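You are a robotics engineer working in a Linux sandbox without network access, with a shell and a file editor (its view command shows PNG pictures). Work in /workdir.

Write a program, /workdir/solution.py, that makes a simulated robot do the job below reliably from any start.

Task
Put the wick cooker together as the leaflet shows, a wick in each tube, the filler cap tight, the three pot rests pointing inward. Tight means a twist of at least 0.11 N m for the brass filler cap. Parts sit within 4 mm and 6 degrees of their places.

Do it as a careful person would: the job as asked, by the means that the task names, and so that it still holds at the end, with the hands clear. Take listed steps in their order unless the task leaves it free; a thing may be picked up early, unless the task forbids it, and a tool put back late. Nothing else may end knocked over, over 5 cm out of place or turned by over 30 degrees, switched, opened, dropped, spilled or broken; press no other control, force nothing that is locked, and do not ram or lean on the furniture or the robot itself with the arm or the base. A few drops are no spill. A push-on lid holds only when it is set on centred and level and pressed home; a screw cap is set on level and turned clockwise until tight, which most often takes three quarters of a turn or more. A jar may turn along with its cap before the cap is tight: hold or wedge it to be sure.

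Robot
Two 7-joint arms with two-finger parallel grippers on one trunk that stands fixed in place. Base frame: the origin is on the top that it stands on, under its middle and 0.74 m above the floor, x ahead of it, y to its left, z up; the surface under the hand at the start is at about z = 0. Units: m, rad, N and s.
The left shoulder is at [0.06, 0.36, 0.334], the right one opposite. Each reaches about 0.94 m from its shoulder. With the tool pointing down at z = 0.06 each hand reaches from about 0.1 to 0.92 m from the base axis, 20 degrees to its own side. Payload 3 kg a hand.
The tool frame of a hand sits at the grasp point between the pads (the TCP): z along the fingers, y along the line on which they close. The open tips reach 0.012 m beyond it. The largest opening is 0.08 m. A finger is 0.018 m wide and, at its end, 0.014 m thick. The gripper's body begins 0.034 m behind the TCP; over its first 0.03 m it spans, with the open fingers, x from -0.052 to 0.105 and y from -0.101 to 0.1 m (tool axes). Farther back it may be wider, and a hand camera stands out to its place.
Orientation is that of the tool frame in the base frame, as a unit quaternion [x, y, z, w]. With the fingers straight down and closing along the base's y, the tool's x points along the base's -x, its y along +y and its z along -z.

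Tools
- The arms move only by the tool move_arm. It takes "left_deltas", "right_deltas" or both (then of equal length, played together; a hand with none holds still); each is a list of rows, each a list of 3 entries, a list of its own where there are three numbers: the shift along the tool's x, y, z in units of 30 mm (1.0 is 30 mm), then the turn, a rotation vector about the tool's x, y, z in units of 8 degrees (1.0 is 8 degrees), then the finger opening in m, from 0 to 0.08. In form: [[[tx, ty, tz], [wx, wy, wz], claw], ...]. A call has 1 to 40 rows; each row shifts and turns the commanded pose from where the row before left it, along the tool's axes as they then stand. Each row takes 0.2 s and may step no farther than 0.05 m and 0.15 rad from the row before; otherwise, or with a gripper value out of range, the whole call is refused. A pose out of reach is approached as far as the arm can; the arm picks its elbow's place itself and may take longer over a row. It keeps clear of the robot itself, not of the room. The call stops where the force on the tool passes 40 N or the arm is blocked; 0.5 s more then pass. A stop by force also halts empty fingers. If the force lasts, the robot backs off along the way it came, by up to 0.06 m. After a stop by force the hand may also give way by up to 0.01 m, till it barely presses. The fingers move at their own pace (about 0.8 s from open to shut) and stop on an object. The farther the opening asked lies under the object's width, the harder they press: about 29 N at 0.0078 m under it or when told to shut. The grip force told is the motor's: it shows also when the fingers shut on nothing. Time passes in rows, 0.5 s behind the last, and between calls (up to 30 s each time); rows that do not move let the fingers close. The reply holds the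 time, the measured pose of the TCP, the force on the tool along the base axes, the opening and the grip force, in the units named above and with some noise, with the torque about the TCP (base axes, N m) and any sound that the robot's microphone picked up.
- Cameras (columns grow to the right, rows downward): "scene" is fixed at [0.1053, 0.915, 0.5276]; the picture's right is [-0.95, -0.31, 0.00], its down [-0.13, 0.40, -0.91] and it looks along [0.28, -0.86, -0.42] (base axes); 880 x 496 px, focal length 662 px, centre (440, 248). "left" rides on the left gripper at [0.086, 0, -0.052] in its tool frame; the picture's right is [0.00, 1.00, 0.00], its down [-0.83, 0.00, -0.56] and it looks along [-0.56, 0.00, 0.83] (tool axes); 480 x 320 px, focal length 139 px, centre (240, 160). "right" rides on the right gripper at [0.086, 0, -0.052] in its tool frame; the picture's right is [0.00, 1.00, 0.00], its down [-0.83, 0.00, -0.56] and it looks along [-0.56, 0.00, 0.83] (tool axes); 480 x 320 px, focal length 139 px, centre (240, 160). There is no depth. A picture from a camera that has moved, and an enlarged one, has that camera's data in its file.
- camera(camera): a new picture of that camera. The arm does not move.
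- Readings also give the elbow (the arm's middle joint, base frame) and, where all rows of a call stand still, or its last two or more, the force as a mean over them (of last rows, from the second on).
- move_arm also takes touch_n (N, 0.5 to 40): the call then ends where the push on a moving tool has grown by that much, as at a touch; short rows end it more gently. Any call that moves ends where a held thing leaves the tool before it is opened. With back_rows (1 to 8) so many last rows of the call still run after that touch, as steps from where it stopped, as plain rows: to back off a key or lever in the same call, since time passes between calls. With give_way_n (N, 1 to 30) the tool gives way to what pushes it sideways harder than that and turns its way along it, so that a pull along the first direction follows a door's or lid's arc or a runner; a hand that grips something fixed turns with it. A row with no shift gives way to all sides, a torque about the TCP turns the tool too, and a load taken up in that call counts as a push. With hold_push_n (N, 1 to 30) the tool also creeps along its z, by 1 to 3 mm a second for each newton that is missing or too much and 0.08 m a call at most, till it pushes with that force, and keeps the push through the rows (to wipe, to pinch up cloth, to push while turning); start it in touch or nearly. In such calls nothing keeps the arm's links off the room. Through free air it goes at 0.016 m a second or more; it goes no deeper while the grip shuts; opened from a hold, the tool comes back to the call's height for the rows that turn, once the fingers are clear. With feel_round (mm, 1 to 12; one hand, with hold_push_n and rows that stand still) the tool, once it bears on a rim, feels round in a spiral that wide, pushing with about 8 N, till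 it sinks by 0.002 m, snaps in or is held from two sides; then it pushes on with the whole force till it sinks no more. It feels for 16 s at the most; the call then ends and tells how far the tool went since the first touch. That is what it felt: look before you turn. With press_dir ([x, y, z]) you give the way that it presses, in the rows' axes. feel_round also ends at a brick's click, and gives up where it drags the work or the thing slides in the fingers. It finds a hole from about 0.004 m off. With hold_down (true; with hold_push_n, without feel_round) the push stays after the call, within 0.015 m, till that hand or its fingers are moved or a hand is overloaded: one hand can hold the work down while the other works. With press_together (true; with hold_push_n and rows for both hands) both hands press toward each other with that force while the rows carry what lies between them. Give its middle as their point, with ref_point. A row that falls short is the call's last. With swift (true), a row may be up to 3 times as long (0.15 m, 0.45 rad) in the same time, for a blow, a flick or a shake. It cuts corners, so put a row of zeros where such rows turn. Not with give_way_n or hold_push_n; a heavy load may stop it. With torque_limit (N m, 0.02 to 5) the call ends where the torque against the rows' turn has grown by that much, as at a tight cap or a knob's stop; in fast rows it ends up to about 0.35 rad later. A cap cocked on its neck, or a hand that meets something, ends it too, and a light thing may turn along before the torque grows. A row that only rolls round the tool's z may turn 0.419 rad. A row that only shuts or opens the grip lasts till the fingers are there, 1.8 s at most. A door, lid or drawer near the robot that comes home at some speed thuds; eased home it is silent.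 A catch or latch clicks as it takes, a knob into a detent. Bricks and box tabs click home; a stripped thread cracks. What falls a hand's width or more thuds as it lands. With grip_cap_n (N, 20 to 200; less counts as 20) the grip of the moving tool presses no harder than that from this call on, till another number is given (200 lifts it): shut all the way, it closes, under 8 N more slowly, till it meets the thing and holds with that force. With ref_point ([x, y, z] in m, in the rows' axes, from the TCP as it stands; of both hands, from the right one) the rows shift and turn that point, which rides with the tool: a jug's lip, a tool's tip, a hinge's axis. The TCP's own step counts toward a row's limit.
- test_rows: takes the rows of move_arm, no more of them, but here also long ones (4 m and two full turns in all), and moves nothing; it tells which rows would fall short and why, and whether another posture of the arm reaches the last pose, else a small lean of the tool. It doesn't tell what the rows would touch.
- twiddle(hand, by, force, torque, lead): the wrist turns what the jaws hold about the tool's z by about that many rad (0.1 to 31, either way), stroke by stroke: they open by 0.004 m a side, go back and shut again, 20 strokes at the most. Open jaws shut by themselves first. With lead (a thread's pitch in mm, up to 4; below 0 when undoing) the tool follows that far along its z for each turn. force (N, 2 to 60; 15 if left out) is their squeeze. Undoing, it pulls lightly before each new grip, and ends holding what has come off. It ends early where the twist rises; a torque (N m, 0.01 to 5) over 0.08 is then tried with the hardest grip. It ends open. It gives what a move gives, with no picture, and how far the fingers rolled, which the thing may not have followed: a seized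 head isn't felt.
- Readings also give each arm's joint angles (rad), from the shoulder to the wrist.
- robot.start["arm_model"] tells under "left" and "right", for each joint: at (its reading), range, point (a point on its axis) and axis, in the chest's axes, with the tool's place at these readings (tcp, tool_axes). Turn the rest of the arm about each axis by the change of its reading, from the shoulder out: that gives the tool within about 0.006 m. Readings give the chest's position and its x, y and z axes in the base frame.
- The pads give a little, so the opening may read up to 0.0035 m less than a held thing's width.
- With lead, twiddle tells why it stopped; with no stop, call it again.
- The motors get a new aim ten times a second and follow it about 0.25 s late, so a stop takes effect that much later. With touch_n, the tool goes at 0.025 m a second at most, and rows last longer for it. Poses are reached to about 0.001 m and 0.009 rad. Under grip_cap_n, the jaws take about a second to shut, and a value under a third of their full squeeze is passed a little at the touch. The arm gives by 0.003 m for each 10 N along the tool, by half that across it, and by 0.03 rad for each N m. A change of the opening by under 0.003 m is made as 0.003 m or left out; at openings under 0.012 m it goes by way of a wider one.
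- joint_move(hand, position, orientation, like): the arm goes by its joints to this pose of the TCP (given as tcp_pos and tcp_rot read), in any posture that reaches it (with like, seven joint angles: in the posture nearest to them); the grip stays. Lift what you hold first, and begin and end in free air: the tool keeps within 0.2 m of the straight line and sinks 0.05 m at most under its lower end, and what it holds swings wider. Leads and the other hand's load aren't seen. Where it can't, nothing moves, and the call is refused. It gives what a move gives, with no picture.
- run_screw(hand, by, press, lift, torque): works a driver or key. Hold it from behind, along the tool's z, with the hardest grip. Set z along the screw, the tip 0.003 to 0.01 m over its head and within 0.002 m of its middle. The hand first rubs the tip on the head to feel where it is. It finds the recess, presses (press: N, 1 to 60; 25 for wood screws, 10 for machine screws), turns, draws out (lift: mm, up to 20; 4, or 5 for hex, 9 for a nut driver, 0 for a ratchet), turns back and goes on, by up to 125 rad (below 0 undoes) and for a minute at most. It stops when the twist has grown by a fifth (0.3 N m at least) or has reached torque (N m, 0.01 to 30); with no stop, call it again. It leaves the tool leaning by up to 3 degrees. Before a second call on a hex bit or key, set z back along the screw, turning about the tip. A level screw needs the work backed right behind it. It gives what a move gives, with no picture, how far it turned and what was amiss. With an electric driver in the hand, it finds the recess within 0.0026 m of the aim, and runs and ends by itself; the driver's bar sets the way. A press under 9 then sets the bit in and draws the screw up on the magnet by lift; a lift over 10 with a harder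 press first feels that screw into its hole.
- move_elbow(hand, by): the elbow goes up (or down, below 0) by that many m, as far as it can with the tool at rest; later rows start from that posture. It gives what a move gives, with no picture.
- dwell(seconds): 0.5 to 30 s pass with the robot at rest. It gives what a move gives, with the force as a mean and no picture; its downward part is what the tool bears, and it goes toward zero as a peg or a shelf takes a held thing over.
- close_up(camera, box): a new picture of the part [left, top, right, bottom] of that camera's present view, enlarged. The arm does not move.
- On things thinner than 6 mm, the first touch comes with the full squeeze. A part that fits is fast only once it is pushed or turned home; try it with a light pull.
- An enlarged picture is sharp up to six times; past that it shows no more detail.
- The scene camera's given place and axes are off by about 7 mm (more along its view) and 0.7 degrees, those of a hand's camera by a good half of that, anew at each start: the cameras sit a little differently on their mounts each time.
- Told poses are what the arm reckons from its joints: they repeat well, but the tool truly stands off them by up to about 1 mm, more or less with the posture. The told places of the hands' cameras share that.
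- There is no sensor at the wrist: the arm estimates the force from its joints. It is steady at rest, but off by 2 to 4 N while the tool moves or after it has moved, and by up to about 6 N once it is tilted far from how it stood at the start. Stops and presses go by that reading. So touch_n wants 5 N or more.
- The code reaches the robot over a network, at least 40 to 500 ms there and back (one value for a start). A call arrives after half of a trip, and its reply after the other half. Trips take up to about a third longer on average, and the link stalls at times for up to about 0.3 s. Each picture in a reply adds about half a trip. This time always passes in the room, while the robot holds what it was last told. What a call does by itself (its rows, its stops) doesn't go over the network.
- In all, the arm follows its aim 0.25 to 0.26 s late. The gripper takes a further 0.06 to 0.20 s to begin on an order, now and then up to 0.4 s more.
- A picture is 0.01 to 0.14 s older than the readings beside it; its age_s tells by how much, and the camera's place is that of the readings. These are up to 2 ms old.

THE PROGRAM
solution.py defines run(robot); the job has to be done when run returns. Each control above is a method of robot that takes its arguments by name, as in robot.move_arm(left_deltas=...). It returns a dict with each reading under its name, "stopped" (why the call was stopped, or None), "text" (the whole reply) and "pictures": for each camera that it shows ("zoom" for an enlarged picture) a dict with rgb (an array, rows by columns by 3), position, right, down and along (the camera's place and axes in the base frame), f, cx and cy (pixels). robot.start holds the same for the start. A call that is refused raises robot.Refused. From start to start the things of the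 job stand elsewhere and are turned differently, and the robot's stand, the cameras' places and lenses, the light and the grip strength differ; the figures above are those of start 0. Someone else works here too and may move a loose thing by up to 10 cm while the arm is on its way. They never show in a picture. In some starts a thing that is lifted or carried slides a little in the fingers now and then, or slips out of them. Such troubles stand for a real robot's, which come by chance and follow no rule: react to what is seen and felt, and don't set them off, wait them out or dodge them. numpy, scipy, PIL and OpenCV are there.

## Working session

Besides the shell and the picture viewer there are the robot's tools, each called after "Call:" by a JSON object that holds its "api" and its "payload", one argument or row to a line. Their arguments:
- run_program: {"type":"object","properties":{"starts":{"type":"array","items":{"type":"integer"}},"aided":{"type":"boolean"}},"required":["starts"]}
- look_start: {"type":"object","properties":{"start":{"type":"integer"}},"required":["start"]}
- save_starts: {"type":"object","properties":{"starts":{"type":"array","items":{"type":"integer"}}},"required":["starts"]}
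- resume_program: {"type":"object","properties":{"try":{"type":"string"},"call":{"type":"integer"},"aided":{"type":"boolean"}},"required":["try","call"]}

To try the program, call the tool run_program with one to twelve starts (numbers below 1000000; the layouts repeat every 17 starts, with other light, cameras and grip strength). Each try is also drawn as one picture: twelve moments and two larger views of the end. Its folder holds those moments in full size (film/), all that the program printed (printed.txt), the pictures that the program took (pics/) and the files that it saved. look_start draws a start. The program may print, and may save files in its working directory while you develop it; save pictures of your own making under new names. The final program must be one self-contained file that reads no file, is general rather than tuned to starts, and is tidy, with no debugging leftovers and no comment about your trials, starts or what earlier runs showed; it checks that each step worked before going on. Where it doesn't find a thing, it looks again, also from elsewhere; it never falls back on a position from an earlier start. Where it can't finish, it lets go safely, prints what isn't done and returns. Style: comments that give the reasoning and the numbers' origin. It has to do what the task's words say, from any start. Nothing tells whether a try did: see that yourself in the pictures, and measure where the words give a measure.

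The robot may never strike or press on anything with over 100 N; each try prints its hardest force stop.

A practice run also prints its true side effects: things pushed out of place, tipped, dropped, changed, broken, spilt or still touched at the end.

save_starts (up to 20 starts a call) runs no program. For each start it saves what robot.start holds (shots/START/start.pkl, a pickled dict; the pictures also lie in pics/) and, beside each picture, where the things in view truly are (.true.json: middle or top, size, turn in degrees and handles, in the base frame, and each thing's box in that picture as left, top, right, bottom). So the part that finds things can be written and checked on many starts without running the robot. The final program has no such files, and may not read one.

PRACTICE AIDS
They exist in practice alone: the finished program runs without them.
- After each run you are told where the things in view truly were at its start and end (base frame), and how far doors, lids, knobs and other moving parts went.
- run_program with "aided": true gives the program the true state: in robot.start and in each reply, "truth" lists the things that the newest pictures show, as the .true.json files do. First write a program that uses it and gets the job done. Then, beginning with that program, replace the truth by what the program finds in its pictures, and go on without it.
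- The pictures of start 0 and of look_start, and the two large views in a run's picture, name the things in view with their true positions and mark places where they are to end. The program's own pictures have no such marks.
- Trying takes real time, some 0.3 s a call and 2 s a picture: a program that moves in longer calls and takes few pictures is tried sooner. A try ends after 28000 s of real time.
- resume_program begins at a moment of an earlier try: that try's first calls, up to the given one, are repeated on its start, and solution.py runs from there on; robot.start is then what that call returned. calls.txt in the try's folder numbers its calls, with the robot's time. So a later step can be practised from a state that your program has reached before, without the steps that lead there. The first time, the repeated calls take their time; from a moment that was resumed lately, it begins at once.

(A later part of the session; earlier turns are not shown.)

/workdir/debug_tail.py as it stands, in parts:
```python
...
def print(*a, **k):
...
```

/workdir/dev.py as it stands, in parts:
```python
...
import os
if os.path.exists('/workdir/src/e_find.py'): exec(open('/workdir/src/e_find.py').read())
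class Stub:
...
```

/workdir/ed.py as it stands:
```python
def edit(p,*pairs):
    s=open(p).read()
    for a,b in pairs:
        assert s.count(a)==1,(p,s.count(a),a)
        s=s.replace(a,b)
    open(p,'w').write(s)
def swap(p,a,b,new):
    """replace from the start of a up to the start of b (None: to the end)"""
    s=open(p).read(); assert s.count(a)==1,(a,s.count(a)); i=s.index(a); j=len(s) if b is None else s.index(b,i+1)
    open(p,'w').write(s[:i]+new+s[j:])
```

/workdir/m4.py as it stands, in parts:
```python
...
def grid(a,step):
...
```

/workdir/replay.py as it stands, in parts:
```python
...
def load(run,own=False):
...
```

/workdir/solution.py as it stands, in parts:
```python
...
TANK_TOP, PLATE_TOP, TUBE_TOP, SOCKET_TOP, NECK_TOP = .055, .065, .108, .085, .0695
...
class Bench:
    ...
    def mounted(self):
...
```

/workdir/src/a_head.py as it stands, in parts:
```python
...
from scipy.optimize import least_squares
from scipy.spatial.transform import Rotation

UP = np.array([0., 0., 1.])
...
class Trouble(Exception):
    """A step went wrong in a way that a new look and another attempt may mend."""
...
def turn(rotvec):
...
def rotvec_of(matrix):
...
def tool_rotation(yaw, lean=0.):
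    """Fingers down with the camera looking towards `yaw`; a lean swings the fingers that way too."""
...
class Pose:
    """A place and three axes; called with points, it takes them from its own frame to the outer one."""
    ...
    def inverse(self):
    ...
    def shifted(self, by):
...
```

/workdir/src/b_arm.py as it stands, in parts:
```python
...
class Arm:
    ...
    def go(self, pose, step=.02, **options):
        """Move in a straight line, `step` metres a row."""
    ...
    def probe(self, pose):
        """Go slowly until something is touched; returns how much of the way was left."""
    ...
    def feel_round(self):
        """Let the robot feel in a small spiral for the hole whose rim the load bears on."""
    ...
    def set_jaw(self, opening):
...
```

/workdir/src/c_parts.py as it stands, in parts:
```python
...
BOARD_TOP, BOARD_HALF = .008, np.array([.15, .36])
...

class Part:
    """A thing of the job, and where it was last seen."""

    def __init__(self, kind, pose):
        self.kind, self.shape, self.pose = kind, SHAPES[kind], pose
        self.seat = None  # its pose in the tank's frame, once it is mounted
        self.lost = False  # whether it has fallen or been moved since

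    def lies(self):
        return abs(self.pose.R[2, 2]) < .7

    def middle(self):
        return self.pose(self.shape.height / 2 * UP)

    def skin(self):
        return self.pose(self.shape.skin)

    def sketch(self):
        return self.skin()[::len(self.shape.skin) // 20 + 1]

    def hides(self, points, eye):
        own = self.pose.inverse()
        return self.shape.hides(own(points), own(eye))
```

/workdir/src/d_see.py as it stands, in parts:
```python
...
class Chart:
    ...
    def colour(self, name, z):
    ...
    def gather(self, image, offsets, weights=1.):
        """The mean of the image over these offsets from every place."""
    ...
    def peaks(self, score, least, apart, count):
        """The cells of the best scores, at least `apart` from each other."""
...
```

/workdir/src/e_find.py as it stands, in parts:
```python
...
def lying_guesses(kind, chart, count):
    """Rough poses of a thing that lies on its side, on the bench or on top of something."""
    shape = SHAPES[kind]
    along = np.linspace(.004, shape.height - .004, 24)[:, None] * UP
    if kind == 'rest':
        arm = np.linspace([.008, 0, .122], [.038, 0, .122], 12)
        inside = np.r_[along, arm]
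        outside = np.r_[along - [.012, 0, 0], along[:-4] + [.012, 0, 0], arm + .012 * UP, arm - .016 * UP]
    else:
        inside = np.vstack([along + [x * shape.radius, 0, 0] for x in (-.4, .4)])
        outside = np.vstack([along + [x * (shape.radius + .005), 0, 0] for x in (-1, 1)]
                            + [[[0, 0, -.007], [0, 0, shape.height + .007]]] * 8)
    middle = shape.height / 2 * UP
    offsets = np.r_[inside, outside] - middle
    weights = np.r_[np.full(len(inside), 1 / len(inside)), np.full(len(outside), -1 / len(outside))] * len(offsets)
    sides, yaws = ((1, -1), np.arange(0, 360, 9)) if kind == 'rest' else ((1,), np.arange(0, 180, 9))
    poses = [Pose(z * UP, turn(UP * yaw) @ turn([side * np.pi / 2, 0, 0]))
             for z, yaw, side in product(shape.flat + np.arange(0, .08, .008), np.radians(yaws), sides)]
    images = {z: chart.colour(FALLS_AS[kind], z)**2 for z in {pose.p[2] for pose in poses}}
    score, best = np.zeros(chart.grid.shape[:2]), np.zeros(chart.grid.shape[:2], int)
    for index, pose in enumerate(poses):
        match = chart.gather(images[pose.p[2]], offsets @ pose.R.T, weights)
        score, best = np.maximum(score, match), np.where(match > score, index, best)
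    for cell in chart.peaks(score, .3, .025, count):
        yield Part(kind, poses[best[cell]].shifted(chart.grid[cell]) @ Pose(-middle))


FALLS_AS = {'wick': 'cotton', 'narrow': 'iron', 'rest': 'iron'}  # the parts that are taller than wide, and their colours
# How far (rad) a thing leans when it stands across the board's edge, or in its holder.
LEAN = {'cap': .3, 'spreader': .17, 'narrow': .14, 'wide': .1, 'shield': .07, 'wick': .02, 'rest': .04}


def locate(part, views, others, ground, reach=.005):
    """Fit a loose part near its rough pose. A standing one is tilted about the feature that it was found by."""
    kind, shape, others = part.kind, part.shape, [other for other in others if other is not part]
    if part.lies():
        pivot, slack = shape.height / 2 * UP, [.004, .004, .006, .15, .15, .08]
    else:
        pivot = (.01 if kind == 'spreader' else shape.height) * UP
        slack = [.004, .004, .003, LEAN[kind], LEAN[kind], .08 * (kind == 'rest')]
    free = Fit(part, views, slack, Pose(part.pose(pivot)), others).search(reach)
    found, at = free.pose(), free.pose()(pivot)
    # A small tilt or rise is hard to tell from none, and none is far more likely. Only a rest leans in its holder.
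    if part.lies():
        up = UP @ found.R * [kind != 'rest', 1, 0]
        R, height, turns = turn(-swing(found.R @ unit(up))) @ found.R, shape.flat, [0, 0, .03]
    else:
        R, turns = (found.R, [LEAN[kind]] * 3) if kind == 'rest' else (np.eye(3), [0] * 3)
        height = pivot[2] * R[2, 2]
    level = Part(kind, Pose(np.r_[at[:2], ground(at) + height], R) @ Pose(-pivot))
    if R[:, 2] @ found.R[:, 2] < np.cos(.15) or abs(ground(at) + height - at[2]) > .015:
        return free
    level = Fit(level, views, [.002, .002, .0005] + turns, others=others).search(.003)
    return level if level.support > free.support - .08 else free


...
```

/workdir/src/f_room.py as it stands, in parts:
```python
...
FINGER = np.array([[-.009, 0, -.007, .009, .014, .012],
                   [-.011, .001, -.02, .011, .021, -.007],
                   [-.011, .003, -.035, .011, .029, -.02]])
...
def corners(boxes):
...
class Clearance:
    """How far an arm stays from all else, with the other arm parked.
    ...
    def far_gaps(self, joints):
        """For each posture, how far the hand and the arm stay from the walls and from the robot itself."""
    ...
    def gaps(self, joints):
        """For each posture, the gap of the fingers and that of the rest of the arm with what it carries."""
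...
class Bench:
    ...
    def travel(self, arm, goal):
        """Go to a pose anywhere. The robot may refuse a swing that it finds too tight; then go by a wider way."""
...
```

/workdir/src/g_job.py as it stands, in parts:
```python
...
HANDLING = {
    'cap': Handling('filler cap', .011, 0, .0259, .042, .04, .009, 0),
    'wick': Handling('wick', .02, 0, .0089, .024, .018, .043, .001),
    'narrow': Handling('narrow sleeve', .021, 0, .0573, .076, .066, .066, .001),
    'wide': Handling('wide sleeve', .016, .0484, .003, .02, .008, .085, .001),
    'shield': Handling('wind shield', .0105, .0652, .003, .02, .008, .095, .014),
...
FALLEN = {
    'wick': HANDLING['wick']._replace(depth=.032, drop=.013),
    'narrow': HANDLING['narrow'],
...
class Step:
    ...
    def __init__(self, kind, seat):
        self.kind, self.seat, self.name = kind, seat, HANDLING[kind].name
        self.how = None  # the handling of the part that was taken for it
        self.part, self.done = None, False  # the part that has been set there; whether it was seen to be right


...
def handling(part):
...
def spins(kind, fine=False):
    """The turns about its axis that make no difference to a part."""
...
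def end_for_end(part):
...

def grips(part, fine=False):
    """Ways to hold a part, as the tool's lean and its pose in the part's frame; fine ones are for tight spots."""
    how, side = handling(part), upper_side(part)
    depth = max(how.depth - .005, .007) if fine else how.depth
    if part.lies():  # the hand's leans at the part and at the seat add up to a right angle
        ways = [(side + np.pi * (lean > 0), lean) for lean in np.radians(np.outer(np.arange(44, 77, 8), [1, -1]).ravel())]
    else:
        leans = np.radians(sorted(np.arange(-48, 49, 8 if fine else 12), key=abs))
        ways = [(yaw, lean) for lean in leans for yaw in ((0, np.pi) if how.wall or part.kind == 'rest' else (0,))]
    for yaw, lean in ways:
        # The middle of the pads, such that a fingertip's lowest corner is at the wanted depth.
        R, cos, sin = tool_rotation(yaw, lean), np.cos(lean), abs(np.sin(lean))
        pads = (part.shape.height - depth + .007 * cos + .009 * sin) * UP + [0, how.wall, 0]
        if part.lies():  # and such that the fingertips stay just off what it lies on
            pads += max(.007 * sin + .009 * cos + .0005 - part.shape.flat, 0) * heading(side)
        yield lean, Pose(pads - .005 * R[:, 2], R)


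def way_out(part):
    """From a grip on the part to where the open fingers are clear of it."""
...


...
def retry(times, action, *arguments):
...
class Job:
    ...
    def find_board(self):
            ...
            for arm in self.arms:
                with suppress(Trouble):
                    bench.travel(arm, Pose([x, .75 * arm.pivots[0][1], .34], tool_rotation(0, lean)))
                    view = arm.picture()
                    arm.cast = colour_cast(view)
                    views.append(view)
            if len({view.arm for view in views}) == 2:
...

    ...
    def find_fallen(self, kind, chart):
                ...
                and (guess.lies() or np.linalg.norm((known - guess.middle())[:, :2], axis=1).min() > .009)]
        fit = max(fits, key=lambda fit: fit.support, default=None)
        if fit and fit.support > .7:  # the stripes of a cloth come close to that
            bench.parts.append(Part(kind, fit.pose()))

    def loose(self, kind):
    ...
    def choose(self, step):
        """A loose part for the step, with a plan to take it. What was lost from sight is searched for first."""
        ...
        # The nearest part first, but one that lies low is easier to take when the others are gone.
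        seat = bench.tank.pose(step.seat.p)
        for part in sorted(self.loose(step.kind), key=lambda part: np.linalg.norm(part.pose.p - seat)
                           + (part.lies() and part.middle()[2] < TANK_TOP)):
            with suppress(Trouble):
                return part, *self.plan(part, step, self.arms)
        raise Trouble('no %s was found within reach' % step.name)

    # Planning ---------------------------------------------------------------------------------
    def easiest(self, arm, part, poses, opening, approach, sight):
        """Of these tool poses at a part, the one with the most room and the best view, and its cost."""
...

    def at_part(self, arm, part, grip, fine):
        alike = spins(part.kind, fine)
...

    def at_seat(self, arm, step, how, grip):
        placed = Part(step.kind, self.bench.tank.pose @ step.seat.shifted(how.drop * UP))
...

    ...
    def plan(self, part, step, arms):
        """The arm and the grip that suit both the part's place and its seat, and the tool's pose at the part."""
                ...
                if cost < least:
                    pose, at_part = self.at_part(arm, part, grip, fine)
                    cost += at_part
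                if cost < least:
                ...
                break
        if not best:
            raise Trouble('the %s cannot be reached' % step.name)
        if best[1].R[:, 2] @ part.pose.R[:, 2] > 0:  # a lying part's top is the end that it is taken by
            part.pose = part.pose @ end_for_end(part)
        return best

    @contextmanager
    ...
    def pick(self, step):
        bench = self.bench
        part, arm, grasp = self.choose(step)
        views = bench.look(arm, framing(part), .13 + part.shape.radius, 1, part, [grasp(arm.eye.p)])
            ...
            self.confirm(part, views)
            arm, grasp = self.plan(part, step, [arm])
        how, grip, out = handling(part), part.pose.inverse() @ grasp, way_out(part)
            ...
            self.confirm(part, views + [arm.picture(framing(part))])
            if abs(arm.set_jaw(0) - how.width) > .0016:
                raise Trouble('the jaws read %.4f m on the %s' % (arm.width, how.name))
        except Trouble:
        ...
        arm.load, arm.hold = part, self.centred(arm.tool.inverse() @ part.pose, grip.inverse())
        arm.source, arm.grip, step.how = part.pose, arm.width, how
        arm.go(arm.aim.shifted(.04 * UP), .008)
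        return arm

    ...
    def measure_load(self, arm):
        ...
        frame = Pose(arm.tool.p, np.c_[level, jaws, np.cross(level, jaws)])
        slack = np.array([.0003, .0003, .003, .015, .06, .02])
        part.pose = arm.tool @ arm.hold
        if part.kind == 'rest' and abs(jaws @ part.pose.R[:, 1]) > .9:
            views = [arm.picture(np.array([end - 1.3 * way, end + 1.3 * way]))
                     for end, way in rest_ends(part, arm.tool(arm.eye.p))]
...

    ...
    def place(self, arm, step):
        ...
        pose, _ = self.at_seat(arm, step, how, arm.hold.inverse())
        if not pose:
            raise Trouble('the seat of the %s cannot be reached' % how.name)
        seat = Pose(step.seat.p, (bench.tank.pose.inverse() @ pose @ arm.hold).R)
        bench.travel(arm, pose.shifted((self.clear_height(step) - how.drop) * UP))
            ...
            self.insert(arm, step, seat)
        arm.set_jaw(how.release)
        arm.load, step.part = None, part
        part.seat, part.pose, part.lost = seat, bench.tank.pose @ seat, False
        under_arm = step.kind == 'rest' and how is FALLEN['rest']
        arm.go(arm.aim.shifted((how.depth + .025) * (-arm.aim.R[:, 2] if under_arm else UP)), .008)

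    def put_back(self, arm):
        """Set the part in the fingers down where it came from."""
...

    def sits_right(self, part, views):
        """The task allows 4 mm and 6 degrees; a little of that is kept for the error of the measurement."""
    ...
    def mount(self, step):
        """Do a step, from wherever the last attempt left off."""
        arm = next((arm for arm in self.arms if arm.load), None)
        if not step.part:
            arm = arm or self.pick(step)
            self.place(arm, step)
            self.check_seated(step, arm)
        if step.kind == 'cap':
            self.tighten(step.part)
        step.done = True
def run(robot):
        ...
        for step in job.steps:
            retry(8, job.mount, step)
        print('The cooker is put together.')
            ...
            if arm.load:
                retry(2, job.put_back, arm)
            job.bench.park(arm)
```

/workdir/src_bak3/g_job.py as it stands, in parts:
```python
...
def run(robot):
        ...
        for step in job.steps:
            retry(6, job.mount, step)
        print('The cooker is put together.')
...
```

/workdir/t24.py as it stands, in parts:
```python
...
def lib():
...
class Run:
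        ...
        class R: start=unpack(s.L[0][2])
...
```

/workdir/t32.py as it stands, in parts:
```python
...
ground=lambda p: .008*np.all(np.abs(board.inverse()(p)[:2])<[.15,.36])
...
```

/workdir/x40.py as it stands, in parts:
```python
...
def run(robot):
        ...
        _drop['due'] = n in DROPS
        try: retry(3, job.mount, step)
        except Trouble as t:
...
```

```bash
cd /workdir && cp -r src src_bak4 && python - <<'E'
from ed import edit,swap
g='src/g_job.py'
edit(g,
("""        self.how = None  # the handling of the part that was taken for it
""","""        self.how, self.placings = None, 0  # the handling of the part in hand, and how often it was tried at the seat
"""),
("""    'wick': HANDLING['wick']._replace(depth=.032, drop=.013),""","""    'wick': HANDLING['wick']._replace(depth=.032, opening=.018, drop=.013),"""),
("""def way_out(part):""",'''def from_above(part, ground):
    """Tool poses straight over a lying part's middle stretch. They serve to lift it out of a tight spot."""
    axis = part.pose.R[:, 2]
    for along, side in product(np.linspace(-.024, .024, 13), (0, np.pi)):
        x, y, z = point = part.middle() + along * axis
        yield Pose([x, y, max(z + .004, ground(point) + .0125)], tool_rotation(np.arctan2(axis[1], axis[0]) + side))


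def way_out(part):'''),
("""            with suppress(Trouble):
                return part, *self.plan(part, step, self.arms)
        raise Trouble""","""            with suppress(Trouble):
                return part, *self.plan(part, step, self.arms)
        for part in self.loose(step.kind):
            part.lost = True  # it may have been seen wrongly
        raise Trouble"""),
("""        if not best:
            raise Trouble('the %s cannot be reached' % step.name)
        if best[1].R[:, 2] @ part.pose.R[:, 2] > 0:  # a lying part's top is the end that it is taken by
            part.pose = part.pose @ end_for_end(part)
        return best
""","""        if best and best[1].R[:, 2] @ part.pose.R[:, 2] > 0:  # a lying part's top is the end that it is taken by
            part.pose = part.pose @ end_for_end(part)
        if part.lies() and least > 10:  # it had better be laid somewhere else first
            for arm in arms:
                pose, cost = self.at_part(arm, part, list(from_above(part, self.bench.ground)))
                if cost + 6 < least:
                    best, least = (arm, pose), cost + 6
        if not best:
            raise Trouble('the %s cannot be reached' % step.name)
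        return best
"""),
("""                    pose, at_part = self.at_part(arm, part, grip, fine)
""","""                    pose, at_part = self.at_part(arm, part, [part.pose @ alike @ grip for alike in symmetries(part, fine)])
"""),
("""            if abs(arm.set_jaw(0) - how.width) > .0016:
""","""            # Across a corner, a fallen part reads more; a rest that stood on its edge reads less.
            if not (.004 if part.lies() else how.width - .0016) < arm.set_jaw(0) < how.width + .0016 * (1 + part.lies()):
"""),
("""        arm.source, arm.grip, step.how = part.pose, arm.width, how
""","""        arm.source, arm.grip, step.how, step.placings = part.pose, arm.width, how, 0
"""),
("""        if not pose:
            raise Trouble('the seat of the %s cannot be reached' % how.name)
""","""        step.placings += 1 if pose else 2
        if not pose:
            raise Trouble('the seat of the %s cannot be reached with this grip' % how.name)
"""),
("""        slack = np.array([.0003, .0003, .003, .015, .06, .02])
""","""        slack = np.array([.0003, .0003, .003, .015, .06, .02])
        if Part(part.kind, arm.source).lies():  # how it lay is less well known
            slack[[0, 2]] = .002
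"""),
("""        if not step.part:
            arm = arm or self.pick(step)
            self.place(arm, step)
""","""        if arm and step.placings > 1:  # this grip will not do
            self.set_down(arm)
        if not step.part:
            arm = arm if arm and arm.load else self.pick(step)
            self.place(arm, step)
"""),
("retry(8, job.mount, step)","retry(12, job.mount, step)"),
("retry(2, job.put_back, arm)","retry(2, job.set_down, arm)"),
)
swap(g,"    def at_part(self","    def at_seat(",'''    def at_part(self, arm, part, poses):
        return self.easiest(arm, part, poses, handling(part).opening, way_out(part) + .04 * UP, part.sketch())

''')
edit(g,("def grips(part, fine=False):",'''def symmetries(part, fine):
    return [Pose()] + [end_for_end(part)] * (part.kind != 'rest') if part.lies() else spins(part.kind, fine)


def grips(part, fine=False):'''))
swap(g,"    def put_back(self","    def sits_right(",'''    def free_spot(self, arm):
        """A tool pose that lays the load on the board, well away from all else and from where it lay."""
        bench, part = self.bench, arm.load
        taken = np.r_[Clearance(bench, arm, arm.jaw).points, arm.source(part.shape.skin)]
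        attitude = Pose(R=(arm.source @ arm.hold.inverse()).R)
        lowest = attitude(corners(FINGER))[:, 2].min()
        poses = [bench.board @ Pose([x, y, BOARD_TOP - lowest], turn(UP * yaw)) @ attitude for x, y, yaw in product(
            np.linspace(-.09, .09, 7), np.linspace(-.3, .3, 21), np.radians(np.arange(0, 360, 30)))]
        outline = np.r_[arm.hold(part.shape.skin[::5]), [[0, y, 0] for y in (-.08, -.04, .04, .08)]]
        room = KDTree(taken[:, :2]).query([pose(outline)[:, :2] for pose in poses])[0].min(1)
        for group in np.split(np.argsort(-room)[:200], 10):
            pose, _ = self.at_part(arm, part, [poses[index] for index in group])
            if pose:
                return pose
        raise Trouble('there is no free spot for the %s' % HANDLING[part.kind].name)

    def set_down(self, arm):
        """Put the load back where it stood; one that had fallen is laid where it is easier to take."""
        part, source = arm.load, Part(arm.load.kind, arm.source)
        home = self.free_spot(arm) if source.lies() else source.pose @ arm.hold.inverse()
        self.bench.travel(arm, home.shifted(.05 * UP))
        if arm.probe(home) > .01 and not source.lies():  # on the rim of its holder
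            arm.feel_round()
            arm.probe(arm.aim.shifted((home.p - arm.aim.p) * UP))
        arm.load, part.pose, part.lost = None, arm.tool @ arm.hold, True
        arm.set_jaw(handling(source).release)
        arm.go(arm.aim.shifted(.05 * UP), .008)

''')
edit(g,("""        arm.set_jaw(how.release)
        arm.load, step.part = None, part
""","""        arm.load, step.part = None, part
        arm.set_jaw(how.release)
"""))
edit('src/a_head.py',("from scipy.spatial.transform","from scipy.spatial import KDTree\nfrom scipy.spatial.transform"))
edit('src/c_parts.py',("        return abs(self.pose.R[2, 2]) < .7","        return self.kind in FALLS_AS and abs(self.pose.R[2, 2]) < .9"),
("\n\nclass Part:","FALLS_AS = {'wick': 'cotton', 'narrow': 'iron', 'rest': 'iron'}  # the parts that are taller than wide, and their colours\n\n\nclass Part:"))
e='src/e_find.py'
edit(e,("FALLS_AS = {'wick': 'cotton', 'narrow': 'iron', 'rest': 'iron'}  # the parts that are taller than wide, and their colours\n",""))
swap(e,"    middle = shape.height / 2 * UP\n    offsets","# How far (rad)",'''    middle = shape.height / 2 * UP
    offsets = np.r_[inside, outside] - middle
    weights = np.r_[np.full(len(inside), 1 / len(inside)), np.full(len(outside), -1 / len(outside))]
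    # Level at any height, or propped up with one end on the board.
    postures = [(0, z) for z in np.arange(0, .08, .008)]
    postures += [(slope, BOARD_TOP + middle[2] * np.sin(slope)) for slope in (.3, .55, .8)]
    poses = [Pose((shape.flat + z) * UP, turn(UP * yaw) @ turn([0, -end * slope, 0]) @ turn([0, np.pi / 2, 0]) @ turn(UP * side))
             for (slope, z), yaw in product(postures, np.radians(np.arange(0, 360, 9)))
             for end, side in (product((1, -1) if slope else (1,), (np.pi / 2, -np.pi / 2)) if kind == 'rest' else [(1, np.pi / 2)])]
    images = [chart.colour(FALLS_AS[kind], shape.flat + z)**2 for z in np.arange(0, .12, .008)]
    score, best = np.zeros(chart.grid.shape[:2]), np.zeros(chart.grid.shape[:2], int)
    for index, pose in enumerate(poses):
        points = pose(offsets)
        levels = np.clip(np.round((points[:, 2] - shape.flat) / .008).astype(int), 0, len(images) - 1)
        match = sum(chart.gather(images[level], points[on], weights[on] * on.sum())
                    for level in set(levels) for on in [levels == level])
        score, best = np.maximum(score, match), np.where(match > score, index, best)
    for cell in chart.peaks(score, .3, .025, count):
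        yield Part(kind, poses[best[cell]].shifted(chart.grid[cell]) @ Pose(-middle))


''')
edit(e,("""        pivot, slack = shape.height / 2 * UP, [.004, .004, .006, .15, .15, .08]
    else:
        pivot = (.01 if kind == 'spreader' else shape.height) * UP
""","""        pivot, slack = shape.height / 2 * UP, [.004, .004, .006, .5 * (kind == 'rest'), .15, .08]
        axes = turn(UP * np.arctan2(part.pose.R[1, 2], part.pose.R[0, 2]))
    else:
        pivot, axes = (.01 if kind == 'spreader' else shape.height) * UP, np.eye(3)
"""),("Pose(part.pose(pivot)), others)","Pose(part.pose(pivot), axes), others)"),
("""    if R[:, 2] @ found.R[:, 2] < np.cos(.15) or""","""    if np.linalg.norm(rotvec_of(R.T @ found.R)) > .15 * (1 + part.lies()) and part.lies() or R[:, 2] @ found.R[:, 2] < np.cos(.15) or"""))
E
cat t32.py; sed -n '/^def locate/,/^def strip_end/p' src/e_find.py
```

```text
"""fallen_guesses + locate on recorded scans: t32.py RUN:START kind firstcall [lastcall]"""
from t24 import *
import time
G=lib(); Pose,Part,Fit=G['Pose'],G['Part'],G['Fit']; UP=G['UP']
pk=G['Chart'].peaks; S=[0]
def pk2(s,score,*a):
    for c in pk(s,score,*a): S[0]=score[c]; yield c
G['Chart'].peaks=pk2
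name,kind,first=sys.argv[1],sys.argv[2],int(sys.argv[3]); last=int(sys.argv[4]) if len(sys.argv)>4 else 1e9
r=Run(G,name); pics=[i for i,(n,k,x) in enumerate(r.L) if n in('camera','close_up') and first<=i<=last]
T=r.L[0][2].get('truth'); ims=[]
lf=[t for t in T if 'cotton wick' in t['name']]; Rb=G['turn'](UP*np.radians(lf[0]['yaw']+90)); board=Pose(np.mean([t['centre'] for t in lf],0)*[1,1,0]-Rb@[-.085,-.218,0],Rb)
ground=lambda p: .008*np.all(np.abs(board.inverse()(p)[:2])<[.15,.36])
for j in range(0,len(pics)-2,3):
    views=[r.view(i) for i in pics[j:j+3]]
    A=sum(np.eye(3)-np.outer(d,d) for d in [G['unit'](v.camera().R@np.r_[(np.array([240,160])-v.centre)/v.f,1]) for v in views])
    b=sum((np.eye(3)-np.outer(d,d))@v.camera().p for v in views for d in [G['unit'](v.camera().R@np.r_[(np.array([240,160])-v.centre)/v.f,1])])
    middle=np.linalg.solve(A,b)*[1,1,0]; t0=time.time()
    chart=G['Chart'](views,middle,.26); ts=[t for v in views for t in r.true(v.n,kind) if t['tilt']>40]
    print(pics[j:j+3],middle,'true',{tuple(t['centre'])+(t['tilt'],) for t in ts})
    for g in G['lying_guesses'](kind,chart,6):
        fit=G['locate'](g,views,[],ground); P=fit.pose(); mid=P([.017,0,.064] if kind=='rest' else [0,0,g.shape.height/2])
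        e=min([1000*(mid-t['centre']) for t in ts],key=np.linalg.norm) if ts else mid
        print('   guess',(1000*g.middle()).round(),'score %.2f sup %.2f'%(S[0],fit.support),'err',e.round(1),'tilt %.1f'%np.degrees(np.arccos(P.R[2,2])))
        if fit.support>.6 and len(ims)<12:
            for v in views:
                px=v.pixels(P(fit.part.shape.skin)); m=px.mean(0); h=max(np.ptp(px,axis=0)/[3,2])*.9+3
                box=np.clip(np.r_[m-h*np.array([3,2]),m+h*np.array([3,2])],0,[480,320,480,320]).astype(int)
                if (box[2:]-box[:2]).min()>5: ims.append(draw(G,fit,v,.85,box))
    print('   %.1fs'%(time.time()-t0))
if ims: show(ims,3)
def locate(part, views, others, ground, reach=.005):
    """Fit a loose part near its rough pose. A standing one is tilted about the feature that it was found by."""
    kind, shape, others = part.kind, part.shape, [other for other in others if other is not part]
    if part.lies():
        pivot, slack = shape.height / 2 * UP, [.004, .004, .006, .5 * (kind == 'rest'), .15, .08]
        axes = turn(UP * np.arctan2(part.pose.R[1, 2], part.pose.R[0, 2]))
    else:
        pivot, axes = (.01 if kind == 'spreader' else shape.height) * UP, np.eye(3)
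        slack = [.004, .004, .003, LEAN[kind], LEAN[kind], .08 * (kind == 'rest')]
    free = Fit(part, views, slack, Pose(part.pose(pivot), axes), others).search(reach)
    found, at = free.pose(), free.pose()(pivot)
    # A small tilt or rise is hard to tell from none, and none is far more likely. Only a rest leans in its holder.
    if part.lies():
        up = UP @ found.R * [kind != 'rest', 1, 0]
        R, height, turns = turn(-swing(found.R @ unit(up))) @ found.R, shape.flat, [0, 0, .03]
    else:
        R, turns = (found.R, [LEAN[kind]] * 3) if kind == 'rest' else (np.eye(3), [0] * 3)
        height = pivot[2] * R[2, 2]
    level = Part(kind, Pose(np.r_[at[:2], ground(at) + height], R) @ Pose(-pivot))
    if np.linalg.norm(rotvec_of(R.T @ found.R)) > .15 * (1 + part.lies()) and part.lies() or R[:, 2] @ found.R[:, 2] < np.cos(.15) or abs(ground(at) + height - at[2]) > .015:
        return free
    level = Fit(level, views, [.002, .002, .0005] + turns, others=others).search(.003)
    return level if level.support > free.support - .08 else free


def strip_end(view, inside, beyond):
```

```bash
cd /workdir && python - <<'E'
from ed import edit,swap
e='src/e_find.py'
edit(e,("np.linalg.norm(rotvec_of(R.T @ found.R)) > .15 * (1 + part.lies()) and part.lies() or ",""))
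swap(e,"    # Level at any height","    images = [chart.colour(FALLS_AS",'''    # It lies level at any height, or is propped up with either end on the board; a rest on either face.
    postures = [(0, z) for z in np.arange(0, .08, .008)]
    postures += [(slope, BOARD_TOP + middle[2] * abs(np.sin(slope))) for slope in (.3, .55, .8, -.3, -.55, -.8)]
    sides, yaws = ((1, -1), np.arange(0, 360, 9)) if kind == 'rest' else ((1,), np.arange(0, 180, 9))
    poses = [Pose((shape.flat + z) * UP, turn(UP * yaw) @ turn([slope + side * np.pi / 2, 0, 0]))
             for (slope, z), yaw, side in product(postures, np.radians(yaws), sides)]
''')
E
python t32.py 035:2 wick 261 265; python t32.py 035:2 rest 369 373
```

```text
[261, 263, 265] [ 0.26 -0.27 -0.  ] true {(0.293, -0.19, 0.013, 90), (0.287, -0.275, 0.013, 90)}
   guess [ 290. -274.   12.] score 1.00 sup 0.84 err [-0.2 -0.1 -0.8] tilt 90.0
   guess [ 292. -190.   12.] score 0.77 sup 0.62 err [ 0.6 -0.1 -0.6] tilt 90.0
   guess [ 126. -358.    4.] score 0.62 sup 0.36 err [-159.6  -83.1   -8.6] tilt 90.0
   guess [ 120. -328.    4.] score 0.60 sup 0.30 err [-167.7  -50.9   -8.5] tilt 90.0
   guess [ 114. -396.    4.] score 0.60 sup 0.44 err [-171.4 -122.7   -8.6] tilt 90.0
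   guess [ 264. -280.   12.] score 0.58 sup 0.38 err [-20.6  -4.    0.5] tilt 99.1
   9.5s
[369, 371, 373] [ 0.35 -0.28  0.  ] true {(0.365, -0.186, 0.026, 90)}
   guess [ 364. -173.   10.] score 0.79 sup 0.86 err [ 0.1 -0.3  0. ] tilt 90.5
   guess [ 302. -219.   44.] score 0.57 sup 0.42 err [-47.3 -36.3  18.2] tilt 121.8
   guess [ 390. -177.   10.] score 0.53 sup 0.56 err [ 19.   27.2 -15.6] tilt 90.0
   guess [ 338. -173.    2.] score 0.49 sup 0.45 err [-23.   -4.9 -15.6] tilt 90.0
   guess [ 314. -135.   56.] score 0.47 sup 0.36 err [-36.   57.1  43.7] tilt 119.2
   guess [ 430. -131.   44.] score 0.40 sup 0.30 err [53.3 57.6 27.8] tilt 112.8
   30.9s
```

```bash
cd /workdir && python - <<'E'
from ed import edit,swap
g='src/g_job.py'
edit(g,("""        fit = max(fits, key=lambda fit: fit.support, default=None)
        if fit and fit.support > .7:  # the stripes of a cloth come close to that
""","""        # Off the board more is asked of a fit, since the stripes of a cloth can match .7 of an outline.
        fits = [fit for fit in fits if fit.support > (.58 if bench.ground(fit.part.middle()) else .72)]
        if fits:
            fit = max(fits, key=lambda fit: fit.support)
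"""))
E
cat > t42.py <<'E'
import t24,t41,numpy as np,time
G=t24.lib(); np.set_printoptions(precision=3)
for call,kind in((265,'wick'),(373,'rest')):
    j,r=t41.job(G,'035:2',call); b=j.bench
    step=[s for s in j.steps if s.kind==kind][-1 if kind=='rest' else 4]
    for part in j.loose(kind):
        t=time.time()
        try: arm,pose=j.plan(part,step,j.arms)
        except G['Trouble'] as e: print(e); continue
        print(kind,part.middle(),arm.side,pose.p,pose.R[:,2],'%.1fs'%(time.time()-t))
        arm.load,arm.hold,arm.source=part,pose.inverse()@part.pose,part.pose; arm.tool=pose; arm.jaw=0
        print(' seat',j.at_seat(arm,step,G['handling'](part),arm.hold.inverse())[1]); t=time.time()
        h=j.free_spot(arm); arm.load=None; part.pose=h@arm.hold; print(' spot',b.board.inverse()(part.middle()),part.pose.R[:,2],'%.1fs'%(time.time()-t))
        arm,pose=j.plan(part,step,j.arms); print(' replan',arm.side,pose.p,pose.R[:,2]); part.lost=True
E
python t42.py
```

```text
the wick cannot be reached
wick [ 0.287 -0.275  0.012] left [ 0.279 -0.276  0.021] [ 0.  0. -1.] 0.8s
 seat inf
 spot [-0.023 -0.303  0.012] [ 0.912 -0.41   0.   ] 0.2s
 replan left [ 0.33  -0.334  0.022] [ 0.221 -0.099 -0.97 ]
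the pot rest cannot be reached
```

```bash
cd /workdir && cat > t43.py <<'E'
import t24,t41,numpy as np,time
G=t24.lib(); np.set_printoptions(precision=3)
for call,kind in((265,'wick'),(373,'rest')):
    j,r=t41.job(G,'035:2',call); b=j.bench
    part=j.loose(kind)[0]; print(part.middle(),part.pose.R[:,2],b.tank.pose.p)
    poses=list(G['from_above'](part,b.ground))
    for arm in j.arms:
        C=G['Clearance'](b,arm,G['handling'](part).opening,part); J,room=arm.postures(poses)
        print(arm.side,room.round(1)[:4]); print((1000*C.gaps(J)).round().astype(int).T); print((1000*C.far_gaps(J)).round().astype(int))
E
python t43.py
```

```text
[ 0.293 -0.189  0.013] [0.89  0.456 0.   ] [ 0.362 -0.032  0.008]
right [-0. -0. -0. -0.]
[[-4 -4 -3 -3 -2 -2 -6 -6 -6 -6 -6 -6 -5 -5 -6 -6 -6 -6 -6 -6 -6 -6 -4 -4  0  0]
 [15  7 19  7 19  7 18  6 14  6 10  6  6  6  2  2 -2 -2 -2 -2 -5 -5 -9 -9 -9 -9]]
[15 15 19 19 23 23 27 27 31 30 34 34 38 38 42 42 46 46 50 50 54 54 58 58 62 62]
left [0.3 1.  0.4 1. ]
[[-4 -4 -3 -3 -2 -2 -6 -6 -6 -6 -6 -6 -5 -5 -6 -6 -6 -6 -6 -6 -6 -6 -4 -4  0  0]
 [19  7 19  7 19  7 18  6 14  6 10  6  6  6  2  2 -2 -2 -2 -2 -5 -5 -9 -9 -9 -9]]
[24 24 23 23 21 21 20 20 20 20 22 22 24 24 25 25 27 27 28 28 30 30 31 31 33 33]
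[ 0.366 -0.175  0.01 ] [-0.999  0.049 -0.   ] [ 0.363 -0.032  0.007]
right [0.3 0.3 0.3 0.3]
[[ -2  -2  -3  -3  -3  -3  -3  -3  -3  -3  -3  -3  -3  -3  -3  -3  -3  -3  -3  -3  -3  -3  -3  -3  -3  -3]
 [-20 -20 -21 -21 -21 -21 -21 -21 -21 -21 -21 -21 -21 -21 -21 -21 -21 -21 -21 -21 -21 -21 -21 -21 -21 -21]]
[128 128 124 124 121 121 118 118 114 114 111 111 108 108 104 104 101 101  98  98  94  94  91  91  88  88]
left [1. 1. 1. 1.]
[[ -2  -2  -3  -3  -3  -3  -3  -3  -3  -3  -3  -3  -3  -3  -3  -3  -3  -3  -3  -3  -3  -3  -3  -3  -3  -3]
 [-22 -22 -23 -23 -24 -24 -25 -25 -25 -25 -25 -25 -25 -25 -25 -25 -24 -24 -24 -24 -23 -23 -22 -22 -21 -21]]
[60 60 58 58 57 57 56 56 54 54 53 53 51 51 50 50 49 49 47 47 46 46 45 45 43 43]
```

```bash
cd /workdir && python - <<'E'
from ed import edit,swap
g='src/g_job.py'
edit(g,("opening=.018, drop=.013","opening=.02, drop=.013"),
("""    for along, side in product(np.linspace(-.024, .024, 13), (0, np.pi)):
""","""    for along, side in product(np.linspace(-.024, .024, 13), np.radians([0, 180, 20, 200, -20, 160])):
"""),
("""        seat = bench.tank.pose(step.seat.p)
        for part in sorted(self.loose(step.kind), key=lambda part: np.linalg.norm(part.pose.p - seat)
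                           + (part.lies() and part.middle()[2] < TANK_TOP)):
            with suppress(Trouble):
                return part, *self.plan(part, step, self.arms)
        for part in self.loose(step.kind):
""","""        seat = bench.tank.pose(step.seat.p)
        parts = sorted(self.loose(step.kind), key=lambda part: np.linalg.norm(part.pose.p - seat)
                       + (part.lies() and part.middle()[2] < TANK_TOP))
        for plan, part in product((self.plan, self.plan_clearing), parts):
            with suppress(Trouble):
                return part, plan, *plan(part, step, self.arms)
        for part in parts:
"""),
("""        if best and best[1].R[:, 2] @ part.pose.R[:, 2] > 0:  # a lying part's top is the end that it is taken by
            part.pose = part.pose @ end_for_end(part)
        if part.lies() and least > 10:  # it had better be laid somewhere else first
            for arm in arms:
                pose, cost = self.at_part(arm, part, list(from_above(part, self.bench.ground)))
                if cost + 6 < least:
                    best, least = (arm, pose), cost + 6
        if not best:
            raise Trouble('the %s cannot be reached' % step.name)
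        return best
""",'''        if not best:
            raise Trouble('the %s cannot be reached' % step.name)
        if best[1].R[:, 2] @ part.pose.R[:, 2] > 0:  # a lying part's top is the end that it is taken by
            part.pose = part.pose @ end_for_end(part)
        return best

    def plan_clearing(self, part, step, arms):
        """Like `plan`, for a fallen part that has to be laid somewhere else before it can be mounted."""
        poses = list(from_above(part, self.bench.ground))
        pose, _, arm = min([(*self.at_part(arm, part, poses), arm) for arm in arms], key=lambda option: option[1])
        if not pose or not part.lies():
            raise Trouble('the %s cannot be reached' % step.name)
        return arm, pose
'''),
("part, arm, grasp = self.choose(step)","part, plan, arm, grasp = self.choose(step)"),
("arm, grasp = self.plan(part, step, [arm])","arm, grasp = plan(part, step, [arm])"),
("""        arm.source, arm.grip, step.how, step.placings = part.pose, arm.width, how, 0
""","""        arm.source, arm.grip = part.pose, arm.width
        step.how, step.placings = how, 2 * (plan == self.plan)
"""),
("self.how, self.placings = None, 0  # the handling of the part in hand, and how often it was tried at the seat","self.how, self.placings = None, 0  # the handling of the part in hand, and the attempts left with this grip"),
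("""        step.placings += 1 if pose else 2
""","""        step.placings = step.placings - 1 if pose else 0
"""),
("""        arm = next((arm for arm in self.arms if arm.load), None)
        if arm and step.placings > 1:  # this grip will not do
            self.set_down(arm)
        if not step.part:
            arm = arm if arm and arm.load else self.pick(step)
            self.place(arm, step)
""","""        if not step.part:
            arm = next((arm for arm in self.arms if arm.load), None) or self.pick(step)
            if not step.placings:
                self.set_down(arm)
                raise Trouble('the %s needs another grip' % step.name)
            self.place(arm, step)
"""))
edit('t42.py',("try: arm,pose=j.plan(part,step,j.arms)","try: arm,pose=j.plan_clearing(part,step,j.arms)"))
edit('x40.py',("retry(3, job.mount","retry(6, job.mount"),("job.put_back","job.set_down"))
E
python t42.py; cat build.py; python fake.py 3 && python build.py && wc -l solution.py
```

```text
wick [ 0.293 -0.189  0.013] left [ 0.314 -0.178  0.021] [ 0.  0. -1.] 0.4s
 seat inf
 spot [-0.01  -0.313  0.012] [-0.838  0.546 -0.   ] 0.2s
 replan left [ 0.343 -0.342  0.022] [ 0.203 -0.132 -0.97 ]
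the wick cannot be reached
the pot rest cannot be reached
import glob,sys
parts=[open(f).read().strip('\n') for f in sorted(glob.glob('/workdir/src/*.py'))]
text='\n\n\n'.join(parts)+'\n'
if 'final' not in sys.argv: text+=open('/workdir/debug_tail.py').read()
open('/workdir/solution.py','w').write(text)
print(len(text.splitlines()),'lines')
The cooker is put together.
3 ca:r0 tw:l2.0 wi:l0 wi:l12 wi:l0 wi:l0 wi:l0 wi:l0 na:r40 wi:r24 sh:l0 sp:l12 re:r0 re:r0 re:l0 calls 287 pics 143 49s
1814 lines
1814 solution.py
```

```bash
cd /workdir && sed -i 's/opening=.02, drop=.013/opening=.018, drop=.013/; s/np.radians(\[0, 180, 20, 200, -20, 160\])/np.radians([0, 180, 16, 196, -16, 164])/' src/g_job.py && python t42.py && python build.py
```

```text
wick [ 0.293 -0.189  0.013] left [ 0.314 -0.178  0.021] [ 0.  0. -1.] 0.4s
 seat inf
 spot [-0.01  -0.313  0.012] [-0.838  0.546 -0.   ] 0.2s
 replan left [ 0.343 -0.342  0.022] [ 0.203 -0.132 -0.97 ]
wick [ 0.287 -0.275  0.012] left [ 0.279 -0.276  0.021] [ 0.  0. -1.] 0.3s
 seat inf
 spot [-0.023 -0.303  0.012] [ 0.912 -0.41   0.   ] 0.2s
 replan left [ 0.33  -0.334  0.022] [ 0.221 -0.099 -0.97 ]
the pot rest cannot be reached
1814 lines
```

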